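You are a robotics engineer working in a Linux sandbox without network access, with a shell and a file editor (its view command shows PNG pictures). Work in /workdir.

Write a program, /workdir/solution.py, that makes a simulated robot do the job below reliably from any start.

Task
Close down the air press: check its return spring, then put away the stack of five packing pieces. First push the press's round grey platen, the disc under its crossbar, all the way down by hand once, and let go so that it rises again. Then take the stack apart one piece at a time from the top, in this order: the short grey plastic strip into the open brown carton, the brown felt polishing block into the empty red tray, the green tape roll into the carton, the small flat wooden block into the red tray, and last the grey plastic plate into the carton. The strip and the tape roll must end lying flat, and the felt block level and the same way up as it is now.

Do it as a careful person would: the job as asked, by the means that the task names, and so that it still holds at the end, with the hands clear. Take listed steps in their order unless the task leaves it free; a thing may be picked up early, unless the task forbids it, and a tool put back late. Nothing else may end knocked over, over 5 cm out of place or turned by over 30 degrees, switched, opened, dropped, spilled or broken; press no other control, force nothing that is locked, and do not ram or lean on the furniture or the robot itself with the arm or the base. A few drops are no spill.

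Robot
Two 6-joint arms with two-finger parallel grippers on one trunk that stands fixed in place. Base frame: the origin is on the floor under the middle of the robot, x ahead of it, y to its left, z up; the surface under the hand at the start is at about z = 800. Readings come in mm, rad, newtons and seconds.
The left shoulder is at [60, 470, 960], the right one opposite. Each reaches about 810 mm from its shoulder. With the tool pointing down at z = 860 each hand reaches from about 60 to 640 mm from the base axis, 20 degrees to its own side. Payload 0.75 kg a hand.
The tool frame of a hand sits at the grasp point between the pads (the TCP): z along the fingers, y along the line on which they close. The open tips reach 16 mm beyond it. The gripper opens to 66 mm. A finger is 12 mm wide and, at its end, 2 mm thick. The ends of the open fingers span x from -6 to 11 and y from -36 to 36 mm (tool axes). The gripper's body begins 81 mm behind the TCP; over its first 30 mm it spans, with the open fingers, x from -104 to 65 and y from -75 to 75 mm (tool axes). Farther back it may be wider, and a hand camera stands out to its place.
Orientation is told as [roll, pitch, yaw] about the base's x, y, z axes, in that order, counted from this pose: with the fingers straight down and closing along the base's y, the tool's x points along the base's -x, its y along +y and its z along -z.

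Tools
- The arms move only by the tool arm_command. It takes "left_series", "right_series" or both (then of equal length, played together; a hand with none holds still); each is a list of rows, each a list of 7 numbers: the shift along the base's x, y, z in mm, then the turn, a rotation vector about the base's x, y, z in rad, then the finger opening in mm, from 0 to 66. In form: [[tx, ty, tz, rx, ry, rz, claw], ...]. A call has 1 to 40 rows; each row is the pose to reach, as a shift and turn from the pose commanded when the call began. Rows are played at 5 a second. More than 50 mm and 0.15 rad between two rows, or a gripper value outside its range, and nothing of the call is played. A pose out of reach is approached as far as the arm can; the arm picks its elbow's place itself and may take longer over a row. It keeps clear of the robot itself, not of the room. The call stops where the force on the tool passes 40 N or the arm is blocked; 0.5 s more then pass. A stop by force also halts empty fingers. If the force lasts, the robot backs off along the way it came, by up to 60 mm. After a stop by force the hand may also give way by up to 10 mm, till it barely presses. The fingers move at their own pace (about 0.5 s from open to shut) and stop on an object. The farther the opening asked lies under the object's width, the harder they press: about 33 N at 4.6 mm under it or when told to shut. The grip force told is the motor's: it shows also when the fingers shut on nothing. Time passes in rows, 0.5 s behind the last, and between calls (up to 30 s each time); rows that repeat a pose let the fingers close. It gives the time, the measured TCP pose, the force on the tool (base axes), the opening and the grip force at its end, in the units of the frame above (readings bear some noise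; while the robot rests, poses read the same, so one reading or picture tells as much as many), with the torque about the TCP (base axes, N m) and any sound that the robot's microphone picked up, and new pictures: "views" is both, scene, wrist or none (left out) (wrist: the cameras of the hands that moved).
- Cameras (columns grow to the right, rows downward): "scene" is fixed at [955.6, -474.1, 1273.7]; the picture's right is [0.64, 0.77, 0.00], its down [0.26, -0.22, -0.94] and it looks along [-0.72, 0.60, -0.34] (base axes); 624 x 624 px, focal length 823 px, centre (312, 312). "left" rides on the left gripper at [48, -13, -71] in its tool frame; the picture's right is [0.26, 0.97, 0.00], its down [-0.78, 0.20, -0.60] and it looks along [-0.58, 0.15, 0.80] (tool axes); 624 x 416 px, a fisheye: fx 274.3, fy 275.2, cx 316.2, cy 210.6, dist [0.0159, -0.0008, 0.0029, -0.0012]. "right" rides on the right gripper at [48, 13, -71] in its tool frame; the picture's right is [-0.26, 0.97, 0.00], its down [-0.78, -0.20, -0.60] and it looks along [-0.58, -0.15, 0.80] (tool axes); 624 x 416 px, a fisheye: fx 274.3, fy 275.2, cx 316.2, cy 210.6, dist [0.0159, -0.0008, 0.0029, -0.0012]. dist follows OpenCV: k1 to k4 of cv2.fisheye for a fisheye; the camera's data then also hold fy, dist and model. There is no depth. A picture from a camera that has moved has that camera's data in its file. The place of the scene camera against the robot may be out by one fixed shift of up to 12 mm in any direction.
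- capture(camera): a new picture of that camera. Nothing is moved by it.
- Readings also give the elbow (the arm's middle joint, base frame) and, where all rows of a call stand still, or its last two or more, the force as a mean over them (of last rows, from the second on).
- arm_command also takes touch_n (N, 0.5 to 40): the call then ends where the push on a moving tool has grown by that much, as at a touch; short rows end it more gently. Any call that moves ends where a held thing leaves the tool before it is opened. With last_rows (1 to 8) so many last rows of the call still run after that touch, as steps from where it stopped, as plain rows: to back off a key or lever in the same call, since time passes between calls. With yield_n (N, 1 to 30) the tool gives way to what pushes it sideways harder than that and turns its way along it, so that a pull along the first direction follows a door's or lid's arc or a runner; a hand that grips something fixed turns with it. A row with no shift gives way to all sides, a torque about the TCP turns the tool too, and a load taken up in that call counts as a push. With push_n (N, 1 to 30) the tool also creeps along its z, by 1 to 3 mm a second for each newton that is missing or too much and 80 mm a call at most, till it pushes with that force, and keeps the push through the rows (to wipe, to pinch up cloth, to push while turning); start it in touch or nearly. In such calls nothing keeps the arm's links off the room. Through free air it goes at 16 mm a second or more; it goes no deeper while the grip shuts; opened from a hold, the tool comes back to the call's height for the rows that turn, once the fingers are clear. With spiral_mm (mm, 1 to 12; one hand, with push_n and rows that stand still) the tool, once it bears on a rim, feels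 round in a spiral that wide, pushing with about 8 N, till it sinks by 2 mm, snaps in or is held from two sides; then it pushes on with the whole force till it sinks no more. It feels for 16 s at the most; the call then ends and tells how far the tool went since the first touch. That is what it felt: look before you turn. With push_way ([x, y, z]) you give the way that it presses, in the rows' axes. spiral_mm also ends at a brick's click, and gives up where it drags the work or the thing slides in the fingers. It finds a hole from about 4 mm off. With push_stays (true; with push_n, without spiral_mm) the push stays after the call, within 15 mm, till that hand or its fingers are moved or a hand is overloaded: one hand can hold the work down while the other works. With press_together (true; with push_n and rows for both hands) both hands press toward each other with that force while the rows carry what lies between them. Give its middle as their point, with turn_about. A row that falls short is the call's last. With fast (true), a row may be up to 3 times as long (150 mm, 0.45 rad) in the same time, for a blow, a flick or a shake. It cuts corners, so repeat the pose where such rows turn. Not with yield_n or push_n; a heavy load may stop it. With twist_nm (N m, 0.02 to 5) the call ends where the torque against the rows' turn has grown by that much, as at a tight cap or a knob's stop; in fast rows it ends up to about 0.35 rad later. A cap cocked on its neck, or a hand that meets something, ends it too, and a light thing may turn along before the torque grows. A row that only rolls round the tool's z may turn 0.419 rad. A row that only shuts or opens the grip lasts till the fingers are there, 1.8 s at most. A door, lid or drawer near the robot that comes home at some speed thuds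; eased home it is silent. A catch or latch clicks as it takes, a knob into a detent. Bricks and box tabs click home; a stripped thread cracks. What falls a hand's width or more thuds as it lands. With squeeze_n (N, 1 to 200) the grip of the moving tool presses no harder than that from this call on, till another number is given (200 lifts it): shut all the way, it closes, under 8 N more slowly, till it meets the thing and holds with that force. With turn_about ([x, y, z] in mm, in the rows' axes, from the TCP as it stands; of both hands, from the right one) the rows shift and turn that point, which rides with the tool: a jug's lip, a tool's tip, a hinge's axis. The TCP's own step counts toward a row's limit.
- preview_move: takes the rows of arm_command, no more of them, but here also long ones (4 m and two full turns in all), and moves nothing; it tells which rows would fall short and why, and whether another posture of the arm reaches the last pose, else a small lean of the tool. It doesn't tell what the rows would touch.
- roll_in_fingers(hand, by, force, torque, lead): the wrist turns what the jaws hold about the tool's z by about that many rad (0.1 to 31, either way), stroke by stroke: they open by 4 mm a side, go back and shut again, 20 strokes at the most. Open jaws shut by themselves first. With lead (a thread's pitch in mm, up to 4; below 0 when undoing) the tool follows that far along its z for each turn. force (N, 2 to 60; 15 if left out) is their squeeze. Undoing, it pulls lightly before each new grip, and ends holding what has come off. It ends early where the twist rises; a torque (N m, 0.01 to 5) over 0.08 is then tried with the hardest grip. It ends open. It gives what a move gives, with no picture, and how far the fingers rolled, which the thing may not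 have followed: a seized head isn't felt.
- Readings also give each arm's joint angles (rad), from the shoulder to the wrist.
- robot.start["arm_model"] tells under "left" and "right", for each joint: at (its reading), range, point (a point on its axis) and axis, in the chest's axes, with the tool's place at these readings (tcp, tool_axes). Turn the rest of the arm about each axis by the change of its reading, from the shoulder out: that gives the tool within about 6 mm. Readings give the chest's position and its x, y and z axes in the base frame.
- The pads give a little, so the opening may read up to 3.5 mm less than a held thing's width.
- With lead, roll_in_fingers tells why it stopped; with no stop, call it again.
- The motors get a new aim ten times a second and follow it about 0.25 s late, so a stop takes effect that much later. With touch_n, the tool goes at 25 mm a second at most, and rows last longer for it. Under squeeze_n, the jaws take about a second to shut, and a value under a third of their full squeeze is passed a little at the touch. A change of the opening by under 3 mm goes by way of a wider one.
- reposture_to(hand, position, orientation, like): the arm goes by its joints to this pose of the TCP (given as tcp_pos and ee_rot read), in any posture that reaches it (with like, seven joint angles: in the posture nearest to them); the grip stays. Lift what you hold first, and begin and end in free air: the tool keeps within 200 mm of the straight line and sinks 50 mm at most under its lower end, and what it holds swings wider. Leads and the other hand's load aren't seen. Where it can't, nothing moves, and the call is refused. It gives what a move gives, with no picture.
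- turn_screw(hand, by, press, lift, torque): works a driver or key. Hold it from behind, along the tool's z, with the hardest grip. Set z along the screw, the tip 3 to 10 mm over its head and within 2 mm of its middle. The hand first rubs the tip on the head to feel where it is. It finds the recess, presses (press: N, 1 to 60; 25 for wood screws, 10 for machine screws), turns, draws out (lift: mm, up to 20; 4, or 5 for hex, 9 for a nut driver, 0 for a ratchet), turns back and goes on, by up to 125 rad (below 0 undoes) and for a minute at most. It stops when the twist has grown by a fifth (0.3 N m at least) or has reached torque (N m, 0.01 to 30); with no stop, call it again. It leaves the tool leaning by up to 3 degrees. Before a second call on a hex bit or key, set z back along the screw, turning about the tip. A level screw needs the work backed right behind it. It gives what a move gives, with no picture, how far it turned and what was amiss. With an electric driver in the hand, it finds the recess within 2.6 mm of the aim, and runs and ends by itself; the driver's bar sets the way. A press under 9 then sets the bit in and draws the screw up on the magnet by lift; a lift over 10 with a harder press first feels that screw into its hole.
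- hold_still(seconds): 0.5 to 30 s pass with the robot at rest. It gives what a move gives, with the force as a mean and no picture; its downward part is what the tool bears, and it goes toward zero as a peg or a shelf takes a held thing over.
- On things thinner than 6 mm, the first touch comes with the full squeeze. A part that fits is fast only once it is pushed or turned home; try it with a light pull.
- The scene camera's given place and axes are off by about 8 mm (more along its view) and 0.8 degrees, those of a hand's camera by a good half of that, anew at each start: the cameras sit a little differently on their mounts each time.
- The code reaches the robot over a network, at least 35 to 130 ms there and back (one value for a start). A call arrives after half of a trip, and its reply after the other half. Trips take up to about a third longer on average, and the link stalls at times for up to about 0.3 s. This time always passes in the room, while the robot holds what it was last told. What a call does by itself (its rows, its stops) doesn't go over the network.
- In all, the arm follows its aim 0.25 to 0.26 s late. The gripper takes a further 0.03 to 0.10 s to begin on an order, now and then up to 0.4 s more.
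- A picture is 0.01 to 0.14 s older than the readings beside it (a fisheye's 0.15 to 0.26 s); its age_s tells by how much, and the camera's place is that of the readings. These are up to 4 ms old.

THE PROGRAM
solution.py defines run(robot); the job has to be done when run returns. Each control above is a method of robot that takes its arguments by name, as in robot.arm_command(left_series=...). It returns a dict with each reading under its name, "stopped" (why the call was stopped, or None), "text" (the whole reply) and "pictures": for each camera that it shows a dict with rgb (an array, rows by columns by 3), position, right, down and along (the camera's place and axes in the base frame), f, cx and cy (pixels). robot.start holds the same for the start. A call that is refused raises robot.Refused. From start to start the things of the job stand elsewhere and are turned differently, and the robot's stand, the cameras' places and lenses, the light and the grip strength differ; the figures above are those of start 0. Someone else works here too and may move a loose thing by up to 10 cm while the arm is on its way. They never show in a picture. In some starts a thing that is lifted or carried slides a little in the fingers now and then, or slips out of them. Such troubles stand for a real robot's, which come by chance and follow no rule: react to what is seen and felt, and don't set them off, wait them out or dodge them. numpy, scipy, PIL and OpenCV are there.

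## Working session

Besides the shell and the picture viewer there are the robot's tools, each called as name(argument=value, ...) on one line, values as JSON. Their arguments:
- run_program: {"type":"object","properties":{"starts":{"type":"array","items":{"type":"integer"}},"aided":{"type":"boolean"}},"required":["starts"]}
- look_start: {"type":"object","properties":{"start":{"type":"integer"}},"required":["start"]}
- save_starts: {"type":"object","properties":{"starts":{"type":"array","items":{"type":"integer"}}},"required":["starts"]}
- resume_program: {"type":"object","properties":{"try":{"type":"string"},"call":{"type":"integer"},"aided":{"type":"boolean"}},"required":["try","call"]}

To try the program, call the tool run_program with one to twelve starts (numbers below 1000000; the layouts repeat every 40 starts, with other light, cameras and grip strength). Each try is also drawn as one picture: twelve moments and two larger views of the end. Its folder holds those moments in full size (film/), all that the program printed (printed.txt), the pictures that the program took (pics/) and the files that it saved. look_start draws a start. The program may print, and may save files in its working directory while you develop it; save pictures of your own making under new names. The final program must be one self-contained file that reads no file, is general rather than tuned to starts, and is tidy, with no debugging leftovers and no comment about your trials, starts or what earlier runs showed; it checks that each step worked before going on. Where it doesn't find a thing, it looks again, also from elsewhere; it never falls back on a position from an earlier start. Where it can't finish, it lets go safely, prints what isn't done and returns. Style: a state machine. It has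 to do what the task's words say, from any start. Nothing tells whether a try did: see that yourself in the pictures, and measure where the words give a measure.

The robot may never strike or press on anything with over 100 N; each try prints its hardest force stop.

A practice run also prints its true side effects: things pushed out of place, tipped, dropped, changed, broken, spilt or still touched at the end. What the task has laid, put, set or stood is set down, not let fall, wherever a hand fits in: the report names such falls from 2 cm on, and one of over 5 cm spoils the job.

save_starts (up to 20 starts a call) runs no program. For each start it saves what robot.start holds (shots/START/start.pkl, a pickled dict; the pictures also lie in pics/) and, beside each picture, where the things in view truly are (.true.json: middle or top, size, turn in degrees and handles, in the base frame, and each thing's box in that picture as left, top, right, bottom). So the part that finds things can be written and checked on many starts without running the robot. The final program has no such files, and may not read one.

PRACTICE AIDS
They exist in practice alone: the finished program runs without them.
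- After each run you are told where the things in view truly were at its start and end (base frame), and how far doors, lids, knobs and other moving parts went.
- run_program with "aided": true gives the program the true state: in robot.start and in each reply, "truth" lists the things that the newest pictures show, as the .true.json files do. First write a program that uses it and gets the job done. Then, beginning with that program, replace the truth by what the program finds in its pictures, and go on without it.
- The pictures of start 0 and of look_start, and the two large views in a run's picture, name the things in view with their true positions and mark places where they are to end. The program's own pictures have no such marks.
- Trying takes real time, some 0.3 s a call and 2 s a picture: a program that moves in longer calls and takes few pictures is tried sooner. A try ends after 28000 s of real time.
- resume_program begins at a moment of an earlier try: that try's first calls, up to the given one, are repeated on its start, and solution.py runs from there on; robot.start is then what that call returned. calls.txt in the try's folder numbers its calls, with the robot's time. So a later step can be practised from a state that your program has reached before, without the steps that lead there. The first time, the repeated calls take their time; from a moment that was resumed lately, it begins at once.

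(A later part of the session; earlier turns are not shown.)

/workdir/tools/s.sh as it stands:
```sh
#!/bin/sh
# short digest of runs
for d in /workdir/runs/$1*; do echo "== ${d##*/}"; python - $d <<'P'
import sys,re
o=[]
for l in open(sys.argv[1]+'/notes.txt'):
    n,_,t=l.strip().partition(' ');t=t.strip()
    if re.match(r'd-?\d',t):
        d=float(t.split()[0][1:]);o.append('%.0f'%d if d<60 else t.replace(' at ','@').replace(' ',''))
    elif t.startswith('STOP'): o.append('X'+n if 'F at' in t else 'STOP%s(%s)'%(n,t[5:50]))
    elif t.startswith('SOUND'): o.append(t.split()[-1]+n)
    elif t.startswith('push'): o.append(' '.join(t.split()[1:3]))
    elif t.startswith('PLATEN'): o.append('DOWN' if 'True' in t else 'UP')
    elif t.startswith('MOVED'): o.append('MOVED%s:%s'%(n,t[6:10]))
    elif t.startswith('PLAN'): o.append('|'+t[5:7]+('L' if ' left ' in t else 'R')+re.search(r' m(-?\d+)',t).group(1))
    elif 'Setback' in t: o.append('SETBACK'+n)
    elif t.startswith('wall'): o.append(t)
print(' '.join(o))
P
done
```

run_program(starts=[2,3,5,6,7,8,9,10,11,12,13,19])

```text
start 2: the program ran to its end; ended at 462 s after 175 calls; force stops 6, the hardest at 45 N; side effects: none; picture: runs/035_start2/film.png
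truly, at the start (base frame, mm): press platen middle [701.0, -143.0, 946.0], slid to -0.0 (shut 0.0, open 70.0); short grey plastic strip middle [410.0, -130.0, 882.0], turned -90.0 degrees; coaster carton middle [448.0, 25.0, 822.0], turned -31.0 degrees; felt polishing block middle [410.0, -130.0, 858.0], turned -90.0 degrees; red parts tray middle [387.0, -280.0, 816.0], turned 0.0 degrees; insulating tape middle [410.0, -130.0, 832.0], turned -90.0 degrees; wooden packing piece middle [410.0, -130.0, 819.0], turned -90.0 degrees; grey plastic plate middle [410.0, -130.0, 807.0], turned -90.0 degrees; clamp pad middle [577.0, -234.0, 830.0], slid to -0.0 (shut 0.0, open 30.0); pine blank middle [622.0, 147.0, 834.0], turned -88.0 degrees
truly, at the end (base frame, mm): press platen middle [701.0, -143.0, 946.0], slid to -0.0 (shut 0.0, open 70.0); short grey plastic strip middle [428.0, 32.0, 812.0], turned -101.0 degrees; coaster carton middle [449.0, 23.0, 822.0], turned -31.0 degrees; felt polishing block middle [409.0, -294.0, 820.0], turned 56.0 degrees; red parts tray middle [385.0, -283.0, 816.0], turned 0.0 degrees; insulating tape middle [474.0, 28.0, 813.0], turned -81.0 degrees; wooden packing piece middle [357.0, -268.0, 808.0], turned 57.0 degrees; grey plastic plate middle [455.0, 26.0, 830.0], turned 59.0 degrees; clear acrylic offcut middle [494.0, -504.0, 755.0], turned -108.0 degrees
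truly, parts that move: press platen slides from 0 (shut) to 70 (open) mm: -0 at the start, -0 to 68.9 on the way, -0 at the end; clamp pad slides from 0 (shut) to 30 (open) mm: -0 at the start, -0 to -0 on the way, -0 at the end; fittings drawer slides from 0 (shut) to 340 (open) mm: 0 at the start, 0 to 0 on the way, 0 at the end; transfer pusher slides from 0 (shut) to 122 (open) mm: -0 at the start, -0 to -0 on the way, -0 at the end; black vacuum lever turns from -25 (shut) to 25 (open) degrees: -25 at the start, -25 to -25 on the way, -25 at the end; packing drawer slides from 0 (shut) to 340 (open) mm: 0 at the start, 0 to 0 on the way, 0 at the end
109 Setback in 'set_down': the tape roll is not seen where it should be
175 The job is done.

start 3: the program ran to its end; ended at 320 s after 132 calls; force stops 2, the hardest at 41 N; side effects: none; picture: runs/035_start3/film.png
truly, at the start (base frame, mm): press platen middle [701.0, -93.0, 946.0], slid to -0.0 (shut 0.0, open 70.0); short grey plastic strip middle [410.0, -80.0, 882.0], turned -90.0 degrees; coaster carton middle [466.0, 76.0, 822.0], turned -171.0 degrees; felt polishing block middle [410.0, -80.0, 858.0], turned -90.0 degrees; red parts tray middle [349.0, -269.0, 816.0], turned 163.0 degrees; insulating tape middle [410.0, -80.0, 832.0], turned -90.0 degrees; wooden packing piece middle [410.0, -80.0, 819.0], turned -90.0 degrees; grey plastic plate middle [410.0, -80.0, 807.0], turned -90.0 degrees; clamp pad middle [577.0, -184.0, 830.0], slid to -0.0 (shut 0.0, open 30.0); pine blank middle [622.0, 197.0, 834.0], turned -88.0 degrees
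truly, at the end (base frame, mm): press platen middle [701.0, -93.0, 946.0], slid to -0.0 (shut 0.0, open 70.0); short grey plastic strip middle [402.0, -83.0, 882.0], turned -91.0 degrees; coaster carton middle [466.0, 76.0, 822.0], turned -171.0 degrees; felt polishing block middle [411.0, -83.0, 858.0], turned -92.0 degrees; red parts tray middle [349.0, -269.0, 816.0], turned 163.0 degrees; insulating tape middle [404.0, -81.0, 832.0], turned -90.0 degrees; wooden packing piece middle [409.0, -81.0, 819.0], turned -90.0 degrees; grey plastic plate middle [410.0, -80.0, 807.0], turned -90.0 degrees; clear acrylic offcut middle [494.0, -454.0, 755.0], turned -108.0 degrees; long grey plastic bar middle [570.0, -531.0, 809.0], turned -90.0 degrees
truly, parts that move: press platen slides from 0 (shut) to 70 (open) mm: -0 at the start, -0 to 66.3 on the way, -0 at the end; clamp pad slides from 0 (shut) to 30 (open) mm: -0 at the start, -0 to -0 on the way, -0 at the end; fittings drawer slides from 0 (shut) to 340 (open) mm: 0 at the start, 0 to 0 on the way, 0 at the end; transfer pusher slides from 0 (shut) to 122 (open) mm: -0 at the start, -0 to -0 on the way, -0 at the end
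54 Setback in 'lift': the strip is not seen where it should be
70 Setback in 'lift': the strip is not seen where it should be
84 Setback in 'lift': the strip is not seen where it should be
97 Setback in 'lift': the strip is not seen where it should be
110 Setback in 'lift': the strip is not seen where it should be
127 Setback in 'lift': the strip is not seen where it should be
132 Not done: the strip is not laid in the carton; the felt block is not laid in the red tray; the tape roll is no

start 5: the program ran to its end; ended at 422 s after 153 calls; force stops 3, the hardest at 47 N; side effects: none; picture: runs/035_start5/film.png
truly, at the start (base frame, mm): press platen middle [651.0, -43.0, 946.0], slid to -0.0 (shut 0.0, open 70.0); short grey plastic strip middle [360.0, -30.0, 882.0], turned -90.0 degrees; coaster carton middle [414.0, 131.0, 822.0], turned 77.0 degrees; felt polishing block middle [360.0, -30.0, 858.0], turned -90.0 degrees; red parts tray middle [335.0, -177.0, 816.0], turned -179.0 degrees; insulating tape middle [360.0, -30.0, 832.0], turned -90.0 degrees; wooden packing piece middle [360.0, -30.0, 819.0], turned -90.0 degrees; grey plastic plate middle [360.0, -30.0, 807.0], turned -90.0 degrees; clamp pad middle [527.0, -134.0, 830.0], slid to -0.0 (shut 0.0, open 30.0); black suction head middle [653.0, -295.0, 885.0], turned -90.0 degrees
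truly, at the end (base frame, mm): press platen middle [651.0, -43.0, 946.0], slid to -0.0 (shut 0.0, open 70.0); short grey plastic strip middle [393.0, 134.0, 812.0], turned 101.0 degrees; coaster carton middle [414.0, 131.0, 822.0], turned 77.0 degrees; felt polishing block middle [311.0, -191.0, 820.0], turned -57.0 degrees; red parts tray middle [335.0, -177.0, 816.0], turned -179.0 degrees; insulating tape middle [437.0, 144.0, 813.0], turned -19.0 degrees; wooden packing piece middle [369.0, -166.0, 808.0], turned -90.0 degrees; grey plastic plate middle [419.0, 138.0, 830.0], turned -11.0 degrees; mill door middle [474.0, -773.0, 1110.0], turned to 0.0 degrees (shut 0.0, open 110.0); clear acrylic offcut middle [444.0, -404.0, 755.0], turned -108.0 degrees; long grey plastic bar middle [520.0, -481.0, 809.0], turned -90.0 degrees; pine blank middle [569.0, 362.0, 834.0], turned -89.0 degrees; cork scrap middle [607.0, -387.0, 879.0], turned -90.0 degrees; pine blank middle [570.0, 364.0, 822.0], turned -90.0 degrees
truly, parts that move: press platen slides from 0 (shut) to 70 (open) mm: -0 at the start, -0 to 70 on the way, -0 at the end; clamp pad slides from 0 (shut) to 30 (open) mm: -0 at the start, -0 to -0 on the way, -0 at the end; fittings drawer slides from 0 (shut) to 340 (open) mm: 0 at the start, 0 to 0 on the way, 0 at the end; transfer pusher slides from 0 (shut) to 122 (open) mm: -0 at the start, -0 to -0 on the way, -0 at the end; mill door turns from 0 (shut) to 110 (open) degrees: 0 at the start, 0 to 0 on the way, 0 at the end; black vacuum lever turns from -25 (shut) to 25 (open) degrees: -25 at the start, -25 to -25 on the way, -25 at the end
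153 The job is done.

start 6: the program ran to its end; ended at 408 s after 146 calls; force stops 0; side effects: none; picture: runs/035_start6/film.png
truly, at the start (base frame, mm): press platen middle [651.0, -43.0, 946.0], slid to -0.0 (shut 0.0, open 70.0); short grey plastic strip middle [360.0, -30.0, 882.0], turned -90.0 degrees; coaster carton middle [369.0, 173.0, 822.0], turned 71.0 degrees; felt polishing block middle [360.0, -30.0, 858.0], turned -90.0 degrees; red parts tray middle [319.0, -155.0, 816.0], turned -1.0 degrees; insulating tape middle [360.0, -30.0, 832.0], turned -90.0 degrees; wooden packing piece middle [360.0, -30.0, 819.0], turned -90.0 degrees; grey plastic plate middle [360.0, -30.0, 807.0], turned -90.0 degrees; pine blank middle [572.0, 247.0, 834.0], turned -88.0 degrees; pine blank middle [571.0, 247.0, 822.0], turned -88.0 degrees; pine blank middle [572.0, 247.0, 810.0], turned -90.0 degrees; clamp pad middle [527.0, -134.0, 830.0], slid to -0.0 (shut 0.0, open 30.0); blue parts box middle [570.0, 305.0, 822.0], turned -90.0 degrees; pine blank middle [569.0, 362.0, 834.0], turned -89.0 degrees; pine blank middle [571.0, 364.0, 822.0], turned -91.0 degrees; pine blank middle [570.0, 362.0, 810.0], turned -88.0 degrees
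truly, at the end (base frame, mm): press platen middle [651.0, -43.0, 946.0], slid to -0.0 (shut 0.0, open 70.0); short grey plastic strip middle [352.0, 169.0, 812.0], turned 99.0 degrees; coaster carton middle [369.0, 173.0, 822.0], turned 71.0 degrees; felt polishing block middle [343.0, -142.0, 820.0], turned 128.0 degrees; red parts tray middle [317.0, -153.0, 816.0], turned -1.0 degrees; insulating tape middle [395.0, 184.0, 813.0], turned 148.0 degrees; wooden packing piece middle [294.0, -171.0, 808.0], turned -52.0 degrees; grey plastic plate middle [376.0, 175.0, 830.0], turned -109.0 degrees; mill door middle [474.0, -773.0, 1110.0], turned to 0.0 degrees (shut 0.0, open 110.0); long grey plastic bar middle [520.0, -481.0, 809.0], turned -90.0 degrees; clear acrylic offcut middle [444.0, -404.0, 755.0], turned -108.0 degrees; cork scrap middle [607.0, -388.0, 879.0], turned -90.0 degrees; pine blank middle [569.0, 362.0, 834.0], turned -89.0 degrees; pine blank middle [571.0, 364.0, 822.0], turned -91.0 degrees; cork pad middle [565.0, 515.0, 811.0], turned -90.0 degrees; cork pad middle [566.0, 513.0, 808.0], turned -93.0 degrees
truly, parts that move: press platen slides from 0 (shut) to 70 (open) mm: -0 at the start, -0 to 70 on the way, -0 at the end; clamp pad slides from 0 (shut) to 30 (open) mm: -0 at the start, -0 to -0 on the way, -0 at the end; fittings drawer slides from 0 (shut) to 340 (open) mm: 0 at the start, 0 to 0 on the way, 0 at the end; transfer pusher slides from 0 (shut) to 122 (open) mm: -0 at the start, -0 to -0 on the way, -0 at the end; mill door turns from 0 (shut) to 110 (open) degrees: 0 at the start, 0 to 0 on the way, 0 at the end
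146 The job is done.

start 7: the program ran to its end; ended at 425 s after 146 calls; force stops 2, the hardest at 40 N; side effects: none; picture: runs/035_start7/film.png
truly, at the start (base frame, mm): press platen middle [651.0, -43.0, 946.0], slid to -0.0 (shut 0.0, open 70.0); short grey plastic strip middle [360.0, -30.0, 882.0], turned -90.0 degrees; coaster carton middle [360.0, 104.0, 822.0], turned -110.0 degrees; felt polishing block middle [360.0, -30.0, 858.0], turned -90.0 degrees; red parts tray middle [318.0, -175.0, 816.0], turned -105.0 degrees; insulating tape middle [360.0, -30.0, 832.0], turned -90.0 degrees; wooden packing piece middle [360.0, -30.0, 819.0], turned -90.0 degrees; grey plastic plate middle [360.0, -30.0, 807.0], turned -90.0 degrees; clamp pad middle [527.0, -134.0, 830.0], slid to -0.0 (shut 0.0, open 30.0); black suction head middle [653.0, -295.0, 885.0], turned -90.0 degrees; pine blank middle [572.0, 247.0, 834.0], turned -88.0 degrees; clear acrylic offcut middle [444.0, -404.0, 755.0], turned -108.0 degrees; grooved pine coaster middle [669.0, -164.0, 864.0], turned -90.0 degrees; pine blank middle [571.0, 247.0, 822.0], turned -88.0 degrees; fittings drawer middle [356.0, 43.0, 675.0], slid to 0.0 (shut 0.0, open 340.0); pine blank middle [572.0, 247.0, 810.0], turned -90.0 degrees
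truly, at the end (base frame, mm): press platen middle [651.0, -43.0, 946.0], slid to -0.0 (shut 0.0, open 70.0); short grey plastic strip middle [352.0, 87.0, 812.0], turned -37.0 degrees; coaster carton middle [362.0, 106.0, 822.0], turned -110.0 degrees; felt polishing block middle [314.0, -147.0, 820.0], turned 18.0 degrees; red parts tray middle [323.0, -174.0, 816.0], turned -104.0 degrees; insulating tape middle [387.0, 119.0, 813.0], turned -92.0 degrees; wooden packing piece middle [324.0, -203.0, 808.0], turned 16.0 degrees; grey plastic plate middle [370.0, 101.0, 830.0], turned 70.0 degrees; mill door middle [474.0, -773.0, 1110.0], turned to 0.0 degrees (shut 0.0, open 110.0); clear acrylic offcut middle [444.0, -404.0, 755.0], turned -108.0 degrees; long grey plastic bar middle [520.0, -481.0, 809.0], turned -90.0 degrees; pine blank middle [569.0, 362.0, 834.0], turned -89.0 degrees; cork scrap middle [607.0, -387.0, 879.0], turned -90.0 degrees; cork pad middle [565.0, 515.0, 811.0], turned -90.0 degrees; green cork tray middle [565.0, 515.0, 809.0], turned -90.0 degrees
truly, parts that move: press platen slides from 0 (shut) to 70 (open) mm: -0 at the start, -0 to 70 on the way, -0 at the end; clamp pad slides from 0 (shut) to 30 (open) mm: -0 at the start, -0 to -0 on the way, -0 at the end; fittings drawer slides from 0 (shut) to 340 (open) mm: 0 at the start, 0 to 0 on the way, 0 at the end; transfer pusher slides from 0 (shut) to 122 (open) mm: -0 at the start, -0 to -0 on the way, -0 at the end; mill door turns from 0 (shut) to 110 (open) degrees: 0 at the start, 0 to 0 on the way, 0 at the end; black vacuum lever turns from -25 (shut) to 25 (open) degrees: -25 at the start, -25 to -25 on the way, -25 at the end
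146 The job is done.

start 8: the program ran to its end; ended at 475 s after 186 calls; force stops 0; side effects: none; picture: runs/035_start8/film.png
truly, at the start (base frame, mm): press platen middle [651.0, -93.0, 946.0], slid to -0.0 (shut 0.0, open 70.0); short grey plastic strip middle [360.0, -80.0, 882.0], turned -90.0 degrees; coaster carton middle [405.0, 84.0, 822.0], turned 6.0 degrees; felt polishing block middle [360.0, -80.0, 858.0], turned -90.0 degrees; red parts tray middle [324.0, -254.0, 816.0], turned -157.0 degrees; insulating tape middle [360.0, -80.0, 832.0], turned -90.0 degrees; wooden packing piece middle [360.0, -80.0, 819.0], turned -90.0 degrees; grey plastic plate middle [360.0, -80.0, 807.0], turned -90.0 degrees; clamp pad middle [527.0, -184.0, 830.0], slid to -0.0 (shut 0.0, open 30.0); pine blank middle [572.0, 197.0, 834.0], turned -88.0 degrees; pine blank middle [571.0, 197.0, 822.0], turned -88.0 degrees; pine blank middle [572.0, 197.0, 810.0], turned -90.0 degrees; black suction head middle [653.0, -345.0, 885.0], turned -90.0 degrees; fittings drawer middle [356.0, -7.0, 675.0], slid to 0.0 (shut 0.0, open 340.0); grooved pine coaster middle [669.0, -214.0, 864.0], turned -90.0 degrees
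truly, at the end (base frame, mm): press platen middle [651.0, -93.0, 946.0], slid to -0.0 (shut 0.0, open 70.0); short grey plastic strip middle [417.0, 57.0, 812.0], turned -9.0 degrees; coaster carton middle [407.0, 78.0, 822.0], turned 6.0 degrees; felt polishing block middle [342.0, -232.0, 820.0], turned -34.0 degrees; red parts tray middle [324.0, -254.0, 816.0], turned -157.0 degrees; insulating tape middle [427.0, 103.0, 813.0], turned 5.0 degrees; wooden packing piece middle [301.0, -274.0, 808.0], turned -38.0 degrees; grey plastic plate middle [422.0, 89.0, 840.0], turned 32.0 degrees; clear acrylic offcut middle [444.0, -454.0, 755.0], turned -108.0 degrees; long grey plastic bar middle [520.0, -531.0, 809.0], turned -90.0 degrees; mill door middle [474.0, -823.0, 1110.0], turned to 0.0 degrees (shut 0.0, open 110.0); pine blank middle [569.0, 312.0, 834.0], turned -89.0 degrees; cork scrap middle [627.0, -439.0, 879.0], turned -90.0 degrees; pine blank middle [570.0, 314.0, 822.0], turned -90.0 degrees
truly, parts that move: press platen slides from 0 (shut) to 70 (open) mm: -0 at the start, -0 to 69.2 on the way, -0 at the end; clamp pad slides from 0 (shut) to 30 (open) mm: -0 at the start, -0 to -0 on the way, -0 at the end; fittings drawer slides from 0 (shut) to 340 (open) mm: 0 at the start, 0 to 0 on the way, 0 at the end; transfer pusher slides from 0 (shut) to 122 (open) mm: -0 at the start, -0 to -0 on the way, -0 at the end; mill door turns from 0 (shut) to 110 (open) degrees: 0 at the start, 0 to 0 on the way, 0 at the end
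50 Setback in 'lift': the strip is not seen where it should be
68 Setback in 'lift': the strip is not seen where it should be
186 The job is done.

start 9: the program ran to its end; ended at 359 s after 135 calls; force stops 0; side effects: none; picture: runs/035_start9/film.png
truly, at the start (base frame, mm): press platen middle [651.0, -143.0, 946.0], slid to -0.0 (shut 0.0, open 70.0); short grey plastic strip middle [360.0, -130.0, 882.0], turned -90.0 degrees; coaster carton middle [349.0, 16.0, 822.0], turned -85.0 degrees; felt polishing block middle [360.0, -130.0, 858.0], turned -90.0 degrees; red parts tray middle [328.0, -265.0, 816.0], turned -174.0 degrees; insulating tape middle [360.0, -130.0, 832.0], turned -90.0 degrees; wooden packing piece middle [360.0, -130.0, 819.0], turned -90.0 degrees; grey plastic plate middle [360.0, -130.0, 807.0], turned -90.0 degrees; clamp pad middle [527.0, -234.0, 830.0], slid to -0.0 (shut 0.0, open 30.0); work lamp button middle [454.0, -452.0, 1541.0], slid to -0.0 (shut 0.0, open 4.0); cork pad middle [565.0, 415.0, 811.0], turned -90.0 degrees; grooved pine coaster middle [555.0, 555.0, 806.0], turned -82.0 degrees; cork pad middle [566.0, 413.0, 808.0], turned -93.0 degrees; cork pad middle [565.0, 416.0, 805.0], turned -88.0 degrees; green cork tray middle [565.0, 415.0, 809.0], turned -90.0 degrees
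truly, at the end (base frame, mm): press platen middle [651.0, -143.0, 946.0], slid to -0.0 (shut 0.0, open 70.0); short grey plastic strip middle [344.0, 38.0, 812.0], turned -155.0 degrees; coaster carton middle [349.0, 16.0, 822.0], turned -85.0 degrees; felt polishing block middle [304.0, -282.0, 820.0], turned -44.0 degrees; red parts tray middle [328.0, -265.0, 816.0], turned -174.0 degrees; insulating tape middle [368.0, -2.0, 813.0], turned -155.0 degrees; wooden packing piece middle [351.0, -249.0, 808.0], turned -44.0 degrees; grey plastic plate middle [355.0, 14.0, 830.0], turned -85.0 degrees; clear acrylic offcut middle [444.0, -504.0, 755.0], turned -108.0 degrees; long grey plastic bar middle [520.0, -581.0, 809.0], turned -90.0 degrees; cork pad middle [565.0, 415.0, 811.0], turned -90.0 degrees; green cork tray middle [565.0, 415.0, 809.0], turned -90.0 degrees; grooved pine coaster middle [555.0, 555.0, 806.0], turned -82.0 degrees; cork scrap middle [627.0, -489.0, 879.0], turned -90.0 degrees
truly, parts that move: press platen slides from 0 (shut) to 70 (open) mm: -0 at the start, -0 to 70 on the way, -0 at the end; clamp pad slides from 0 (shut) to 30 (open) mm: -0 at the start, -0 to -0 on the way, -0 at the end; work lamp button slides from 0 (shut) to 4 (open) mm: -0 at the start, -0 to -0 on the way, -0 at the end; tools drawer slides from 0 (shut) to 340 (open) mm: 0 at the start, 0 to 0 on the way, 0 at the end; fittings drawer slides from 0 (shut) to 340 (open) mm: 0 at the start, 0 to 0 on the way, 0 at the end; transfer pusher slides from 0 (shut) to 122 (open) mm: -0 at the start, -0 to -0 on the way, -0 at the end
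135 The job is done.

start 10: the program ran to its end; ended at 392 s after 147 calls; force stops 0; side effects: none; picture: runs/035_start10/film.png
truly, at the start (base frame, mm): press platen middle [651.0, -143.0, 946.0], slid to -0.0 (shut 0.0, open 70.0); short grey plastic strip middle [360.0, -130.0, 882.0], turned -90.0 degrees; coaster carton middle [392.0, 32.0, 822.0], turned 166.0 degrees; felt polishing block middle [360.0, -130.0, 858.0], turned -90.0 degrees; red parts tray middle [329.0, -285.0, 816.0], turned 15.0 degrees; insulating tape middle [360.0, -130.0, 832.0], turned -90.0 degrees; wooden packing piece middle [360.0, -130.0, 819.0], turned -90.0 degrees; grey plastic plate middle [360.0, -130.0, 807.0], turned -90.0 degrees; clamp pad middle [527.0, -234.0, 830.0], slid to -0.0 (shut 0.0, open 30.0); black suction head middle [653.0, -395.0, 885.0], turned -90.0 degrees; pine blank middle [572.0, 147.0, 834.0], turned -88.0 degrees; grooved pine coaster middle [669.0, -264.0, 864.0], turned -90.0 degrees; pine blank middle [571.0, 147.0, 822.0], turned -88.0 degrees; pine blank middle [572.0, 147.0, 810.0], turned -90.0 degrees; transfer pusher middle [681.0, -369.0, 873.0], slid to -0.0 (shut 0.0, open 122.0); cork scrap middle [627.0, -489.0, 879.0], turned -90.0 degrees
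truly, at the end (base frame, mm): press platen middle [651.0, -143.0, 946.0], slid to -0.0 (shut 0.0, open 70.0); short grey plastic strip middle [372.0, 31.0, 812.0], turned 105.0 degrees; coaster carton middle [392.0, 32.0, 822.0], turned 166.0 degrees; felt polishing block middle [356.0, -297.0, 820.0], turned 63.0 degrees; red parts tray middle [326.0, -289.0, 816.0], turned 16.0 degrees; insulating tape middle [417.0, 46.0, 813.0], turned -178.0 degrees; wooden packing piece middle [299.0, -279.0, 808.0], turned 65.0 degrees; grey plastic plate middle [401.0, 35.0, 830.0], turned 76.0 degrees; clear acrylic offcut middle [444.0, -504.0, 755.0], turned -108.0 degrees; long grey plastic bar middle [520.0, -581.0, 809.0], turned -90.0 degrees; cork pad middle [565.0, 415.0, 811.0], turned -90.0 degrees; green cork tray middle [565.0, 415.0, 809.0], turned -90.0 degrees; cork scrap middle [627.0, -489.0, 879.0], turned -90.0 degrees; tools drawer middle [356.0, 507.0, 675.0], slid to 0.0 (shut 0.0, open 340.0); clamp pad middle [527.0, -234.0, 830.0], slid to -0.0 (shut 0.0, open 30.0)
truly, parts that move: press platen slides from 0 (shut) to 70 (open) mm: -0 at the start, -0 to 70 on the way, -0 at the end; clamp pad slides from 0 (shut) to 30 (open) mm: -0 at the start, -0 to -0 on the way, -0 at the end; transfer pusher slides from 0 (shut) to 122 (open) mm: -0 at the start, -0 to -0 on the way, -0 at the end; fittings drawer slides from 0 (shut) to 340 (open) mm: 0 at the start, 0 to 0 on the way, 0 at the end; tools drawer slides from 0 (shut) to 340 (open) mm: 0 at the start, 0 to 0 on the way, 0 at the end
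147 The job is done.

start 11: the program ran to its end; ended at 377 s after 141 calls; force stops 0; side effects: none; picture: runs/035_start11/film.png
truly, at the start (base frame, mm): press platen middle [651.0, -93.0, 946.0], slid to -0.0 (shut 0.0, open 70.0); short grey plastic strip middle [360.0, -80.0, 882.0], turned -90.0 degrees; coaster carton middle [341.0, 95.0, 822.0], turned 158.0 degrees; felt polishing block middle [360.0, -80.0, 858.0], turned -90.0 degrees; red parts tray middle [323.0, -251.0, 816.0], turned -102.0 degrees; insulating tape middle [360.0, -80.0, 832.0], turned -90.0 degrees; wooden packing piece middle [360.0, -80.0, 819.0], turned -90.0 degrees; grey plastic plate middle [360.0, -80.0, 807.0], turned -90.0 degrees; clamp pad middle [527.0, -184.0, 830.0], slid to -0.0 (shut 0.0, open 30.0); pine blank middle [572.0, 197.0, 834.0], turned -88.0 degrees; pine blank middle [571.0, 197.0, 822.0], turned -88.0 degrees; pine blank middle [572.0, 197.0, 810.0], turned -90.0 degrees; grooved pine coaster middle [669.0, -214.0, 864.0], turned -90.0 degrees; black suction head middle [653.0, -345.0, 885.0], turned -90.0 degrees; blue parts box middle [570.0, 255.0, 822.0], turned -90.0 degrees; fittings drawer middle [356.0, -7.0, 675.0], slid to 0.0 (shut 0.0, open 340.0)
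truly, at the end (base frame, mm): press platen middle [651.0, -93.0, 946.0], slid to -0.0 (shut 0.0, open 70.0); short grey plastic strip middle [360.0, 83.0, 812.0], turned -135.0 degrees; coaster carton middle [341.0, 95.0, 822.0], turned 158.0 degrees; felt polishing block middle [331.0, -279.0, 820.0], turned -158.0 degrees; red parts tray middle [322.0, -251.0, 816.0], turned -102.0 degrees; insulating tape middle [331.0, 119.0, 813.0], turned 66.0 degrees; wooden packing piece middle [317.0, -221.0, 808.0], turned 22.0 degrees; grey plastic plate middle [341.0, 102.0, 830.0], turned -20.0 degrees; clear acrylic offcut middle [444.0, -454.0, 755.0], turned -108.0 degrees; long grey plastic bar middle [520.0, -531.0, 809.0], turned -90.0 degrees; cork pad middle [565.0, 465.0, 811.0], turned -90.0 degrees; cork pad middle [566.0, 463.0, 808.0], turned -93.0 degrees; green cork tray middle [565.0, 465.0, 809.0], turned -90.0 degrees; pine blank middle [569.0, 312.0, 834.0], turned -89.0 degrees; mill door middle [474.0, -823.0, 1110.0], turned to 0.0 degrees (shut 0.0, open 110.0); pine blank middle [570.0, 314.0, 822.0], turned -90.0 degrees
truly, parts that move: press platen slides from 0 (shut) to 70 (open) mm: -0 at the start, -0 to 66.8 on the way, -0 at the end; clamp pad slides from 0 (shut) to 30 (open) mm: -0 at the start, -0 to -0 on the way, -0 at the end; fittings drawer slides from 0 (shut) to 340 (open) mm: 0 at the start, 0 to 0 on the way, 0 at the end; transfer pusher slides from 0 (shut) to 122 (open) mm: -0 at the start, -0 to -0 on the way, -0 at the end; mill door turns from 0 (shut) to 110 (open) degrees: 0 at the start, 0 to 0 on the way, 0 at the end
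141 The job is done.

start 12: the program ran to its end; ended at 571 s after 237 calls; force stops 7, the hardest at 51 N; side effects: none; picture: runs/035_start12/film.png
truly, at the start (base frame, mm): press platen middle [701.0, -93.0, 946.0], slid to -0.0 (shut 0.0, open 70.0); short grey plastic strip middle [410.0, -80.0, 882.0], turned -90.0 degrees; coaster carton middle [431.0, 130.0, 822.0], turned 83.0 degrees; felt polishing block middle [410.0, -80.0, 858.0], turned -90.0 degrees; red parts tray middle [378.0, -245.0, 816.0], turned -113.0 degrees; insulating tape middle [410.0, -80.0, 832.0], turned -90.0 degrees; wooden packing piece middle [410.0, -80.0, 819.0], turned -90.0 degrees; grey plastic plate middle [410.0, -80.0, 807.0], turned -90.0 degrees; clamp pad middle [577.0, -184.0, 830.0], slid to -0.0 (shut 0.0, open 30.0)
truly, at the end (base frame, mm): press platen middle [701.0, -93.0, 946.0], slid to -0.0 (shut 0.0, open 70.0); short grey plastic strip middle [437.0, 151.0, 812.0], turned 9.0 degrees; coaster carton middle [432.0, 127.0, 822.0], turned 83.0 degrees; felt polishing block middle [384.0, -273.0, 820.0], turned 18.0 degrees; red parts tray middle [378.0, -245.0, 816.0], turned -113.0 degrees; insulating tape middle [448.0, 106.0, 813.0], turned -122.0 degrees; wooden packing piece middle [379.0, -214.0, 808.0], turned 17.0 degrees; grey plastic plate middle [442.0, 120.0, 830.0], turned -97.0 degrees; clear acrylic offcut middle [494.0, -454.0, 755.0], turned -108.0 degrees; long grey plastic bar middle [570.0, -531.0, 809.0], turned -90.0 degrees
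truly, parts that move: press platen slides from 0 (shut) to 70 (open) mm: -0 at the start, -0 to 70 on the way, -0 at the end; clamp pad slides from 0 (shut) to 30 (open) mm: -0 at the start, -0 to -0 on the way, -0 at the end; fittings drawer slides from 0 (shut) to 340 (open) mm: 0 at the start, 0 to 0 on the way, 0 at the end; transfer pusher slides from 0 (shut) to 122 (open) mm: -0 at the start, -0 to -0 on the way, -0 at the end; packing drawer slides from 0 (shut) to 340 (open) mm: 0 at the start, 0 to 0 on the way, 0 at the end; black vacuum lever turns from -25 (shut) to 25 (open) degrees: -25 at the start, -25 to -25 on the way, -25 at the end
66 Setback in 'lift': the strip is not seen where it should be
79 Setback in 'lift': the strip is not seen where it should be
99 Setback in 'carry': the strip is not seen where it should be
116 Setback in 'carry': the strip is not seen where it should be
128 Setback in 'lift': the strip is not seen where it should be
237 The job is done.

start 13: the program ran to its end; ended at 390 s after 147 calls; force stops 1, the hardest at 40 N; side effects: none; picture: runs/035_start13/film.png
truly, at the start (base frame, mm): press platen middle [651.0, -93.0, 946.0], slid to -0.0 (shut 0.0, open 70.0); short grey plastic strip middle [360.0, -80.0, 882.0], turned -90.0 degrees; coaster carton middle [375.0, 99.0, 822.0], turned -28.0 degrees; felt polishing block middle [360.0, -80.0, 858.0], turned -90.0 degrees; red parts tray middle [321.0, -216.0, 816.0], turned 2.0 degrees; insulating tape middle [360.0, -80.0, 832.0], turned -90.0 degrees; wooden packing piece middle [360.0, -80.0, 819.0], turned -90.0 degrees; grey plastic plate middle [360.0, -80.0, 807.0], turned -90.0 degrees; clamp pad middle [527.0,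 -184.0, 830.0], slid to -0.0 (shut 0.0, open 30.0); pine blank middle [572.0, 197.0, 834.0], turned -88.0 degrees; pine blank middle [571.0, 197.0, 822.0], turned -88.0 degrees; grooved pine coaster middle [669.0, -214.0, 864.0], turned -90.0 degrees; black suction head middle [653.0, -345.0, 885.0], turned -90.0 degrees; pine blank middle [572.0, 197.0, 810.0], turned -90.0 degrees; fittings drawer middle [356.0, -7.0, 675.0], slid to 0.0 (shut 0.0, open 340.0)
truly, at the end (base frame, mm): press platen middle [651.0, -93.0, 946.0], slid to -0.0 (shut 0.0, open 70.0); short grey plastic strip middle [393.0, 83.0, 812.0], turned -138.0 degrees; coaster carton middle [378.0, 101.0, 822.0], turned -28.0 degrees; felt polishing block middle [348.0, -227.0, 820.0], turned -118.0 degrees; red parts tray middle [321.0, -217.0, 816.0], turned 3.0 degrees; insulating tape middle [368.0, 125.0, 813.0], turned 103.0 degrees; wooden packing piece middle [292.0, -213.0, 808.0], turned -116.0 degrees; grey plastic plate middle [374.0, 107.0, 830.0], turned -118.0 degrees; clear acrylic offcut middle [444.0, -454.0, 755.0], turned -108.0 degrees; long grey plastic bar middle [520.0, -531.0, 809.0], turned -90.0 degrees; cork scrap middle [607.0, -437.0, 879.0], turned -90.0 degrees; mill door middle [474.0, -823.0, 1110.0], turned to 0.0 degrees (shut 0.0, open 110.0); cork scrap middle [627.0, -439.0, 879.0], turned -90.0 degrees
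truly, parts that move: press platen slides from 0 (shut) to 70 (open) mm: -0 at the start, -0 to 68.4 on the way, -0 at the end; clamp pad slides from 0 (shut) to 30 (open) mm: -0 at the start, -0 to -0 on the way, -0 at the end; fittings drawer slides from 0 (shut) to 340 (open) mm: 0 at the start, 0 to 0 on the way, 0 at the end; transfer pusher slides from 0 (shut) to 122 (open) mm: -0 at the start, -0 to -0 on the way, -0 at the end; mill door turns from 0 (shut) to 110 (open) degrees: 0 at the start, 0 to 0 on the way, 0 at the end
147 The job is done.

start 19: the program ran to its end; ended at 340 s after 132 calls; force stops 38, the hardest at 56 N; side effects: none; picture: runs/035_start19/film.png
truly, at the start (base frame, mm): press platen middle [751.0, -193.0, 946.0], slid to -0.0 (shut 0.0, open 70.0); short grey plastic strip middle [460.0, -180.0, 882.0], turned -90.0 degrees; coaster carton middle [496.0, -3.0, 822.0], turned -35.0 degrees; felt polishing block middle [460.0, -180.0, 858.0], turned -90.0 degrees; red parts tray middle [377.0, -316.0, 816.0], turned -168.0 degrees; insulating tape middle [460.0, -180.0, 832.0], turned -90.0 degrees; wooden packing piece middle [460.0, -180.0, 819.0], turned -90.0 degrees; grey plastic plate middle [460.0, -180.0, 807.0], turned -90.0 degrees
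truly, at the end (base frame, mm): press platen middle [751.0, -193.0, 946.0], slid to -0.0 (shut 0.0, open 70.0); short grey plastic strip middle [460.0, -180.0, 882.0], turned -90.0 degrees; coaster carton middle [496.0, -3.0, 822.0], turned -35.0 degrees; felt polishing block middle [460.0, -180.0, 858.0], turned -90.0 degrees; red parts tray middle [377.0, -316.0, 816.0], turned -168.0 degrees; insulating tape middle [460.0, -180.0, 832.0], turned -90.0 degrees; wooden packing piece middle [460.0, -180.0, 819.0], turned -90.0 degrees; grey plastic plate middle [460.0, -180.0, 807.0], turned -90.0 degrees
truly, parts that move: press platen slides from 0 (shut) to 70 (open) mm: -0 at the start, -0 to 65.3 on the way, -0 at the end; fittings drawer slides from 0 (shut) to 340 (open) mm: 0 at the start, 0 to 0 on the way, 0 at the end; clamp pad slides from 0 (shut) to 30 (open) mm: -0 at the start, -0 to -0 on the way, -0 at the end; tools drawer slides from 0 (shut) to 340 (open) mm: 0 at the start, 0 to 0 on the way, 0 at the end; transfer pusher slides from 0 (shut) to 122 (open) mm: -0 at the start, -0 to -0 on the way, -0 at the end; black vacuum lever turns from -25 (shut) to 25 (open) degrees: -25 at the start, -25 to -25 on the way, -25 at the end
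41 Setback in 'push_platen': the finger is not on the platen
44 Setback in 'recover': stopped in row 6 (right hand): the force on the tool passed its limit at 40 N (the readi
74 Setback in 'push_platen': the finger is not on the platen
103 Setback in 'push_platen': the finger is not on the platen
106 Setback in 'recover': stopped in row 6 (right hand): the force on the tool passed its limit at 40 N (the readi
129 Setback in 'push_platen': the finger is not on the platen
132 Not done: the platen is not pushed all the way down; the strip is not laid in the carton; the felt block is no
```

```bash
cd /workdir; tools/s.sh 035
```

```text
== 035_start10
right 8.6 0 36 37 thud32 d70.5@0,24F6,28 DOWN 46 12 -46 UP |stR4 |feR8 |taR4 MOVED101:cart |woR9 MOVED124:red  |plR5 wall robot 494 all 653 cpu 57
== 035_start11
right 4.6 0 32 33 thud33 d66.1@4,25F-8,27 DOWN 43 -48 UP |stR4 |feR8 |taL4 |woR8 |plL5 wall robot 470 all 633 cpu 57
== 035_start12
right -1.2 -1 38 34 d66.1@-7,26F3,30 X33 thud33 X34 36 d65.4@-6,26F-8,31 X37 X38 36 X40 35 X42 35 d65.4@-8,25F-2,33 d69.5@-9,29F-13,33 X46 DOWN 29 -45 UP |stL1 SETBACK66 |stL2 SETBACK79 |stL2 SETBACK99 |stL1 SETBACK116 |stL2 SETBACK128 |stL2 |feR8 |taL4 |woR9 |plL5 MOVED229:cart wall robot 722 all 888 cpu 69
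== 035_start13
right 5.8 -1 39 40 thud32 d69.2@2,25F6,32 DOWN X34 41 -40 UP |stR3 |feR8 |taL4 MOVED104:cart |woR8 |plL5 wall robot 483 all 650 cpu 59
== 035_start19
right 2.3 -2 41 41 X32 thud32 44 X34 44 X36 45 X38 X39 47 d72.6@6,51F-8,28 SETBACK41 X42 X43 X44 SETBACK44 X47 X48 right 2.4 -1 40 X56 31 X58 25 X60 22 59 42 d64.1@6,28F-9,34 X65 44 X67 44 d65.3@7,32F-11,31 X70 thud70 45 X72 43 d72.5@8,52F4,36 SETBACK74 X75 right 2.4 -1 X83 -2 44 X86 35 X88 43 X90 45 X92 46 X94 43 X96 X97 45 X99 46 X101 46 d72.6@8,56F-22,33 SETBACK103 X104 X105 X106 SETBACK106 X109 right 2.3 0 41 X117 32 X119 44 d66.0@6,30F1,33 X122 thud122 46 d64.2@6,30F11,26 X125 46 X127 46 d72.7@7,50F-6,36 SETBACK129 X130 wall robot 367 all 530 cpu 60
== 035_start2
right 4.5 -1 35 35 X32 46 X34 thud34 48 d67.5@4,34F-1,33 X37 47 d67.5@5,33F18,30 X40 46 d67.3@5,34F-10,28 X43 48 d66.9@5,34F24,30 X46 DOWN 30 -40 UP |stR4 |feR8 MOVED80:red  |taL2 SETBACK109 |taR2 MOVED137:cart |woR8 MOVED156:red  |plR5 wall robot 579 all 746 cpu 61
== 035_start3
right -0.3 -0 35 34 d68.2@-7,25F2,23 X33 37 X35 UP 30 -42 UP |stL1 SETBACK54 |stL2 SETBACK70 |stL2 SETBACK84 |stL-1 SETBACK97 |stL-0 SETBACK110 |stL2 SETBACK127 wall robot 405 all 564 cpu 53
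== 035_start5
left 6.8 -4 39 38 X32 28 X34 40 thud36 d67.3@5,25F4,28 UP X38 46 18 -49 UP |stL4 |feR8 |taL5 |woR8 |plL5 wall robot 522 all 688 cpu 57
== 035_start6
left 8.6 -2 37 34 thud32 d71.7@6,23F-4,27 UP 53 24 -48 UP |stL4 |feR8 |taL4 |woR8 |plL6 wall robot 509 all 674 cpu 57
== 035_start7
left 7.5 -3 40 39 thud32 d69.8@6,25F-1,29 UP X34 49 X36 -33 UP |stL4 MOVED58:cart |feR8 |taL5 |woR9 MOVED121:red  |plL5 wall robot 526 all 696 cpu 60
== 035_start8
right 5.5 -0 38 37 thud32 d69.6@3,27F2,30 DOWN 46 10 -46 UP |stL3 SETBACK50 |stL3 SETBACK68 |stL3 MOVED94:cart |feR8 |taL3 |woR9 |plL5 MOVED184:cart wall robot 590 all 756 cpu 62
== 035_start9
right 8.2 1 37 37 thud33 d71.6@4,19F4,28 DOWN 45 -44 UP |stR4 |feR8 |taR5 |woR9 |plR6 wall robot 446 all 593 cpu 57
```

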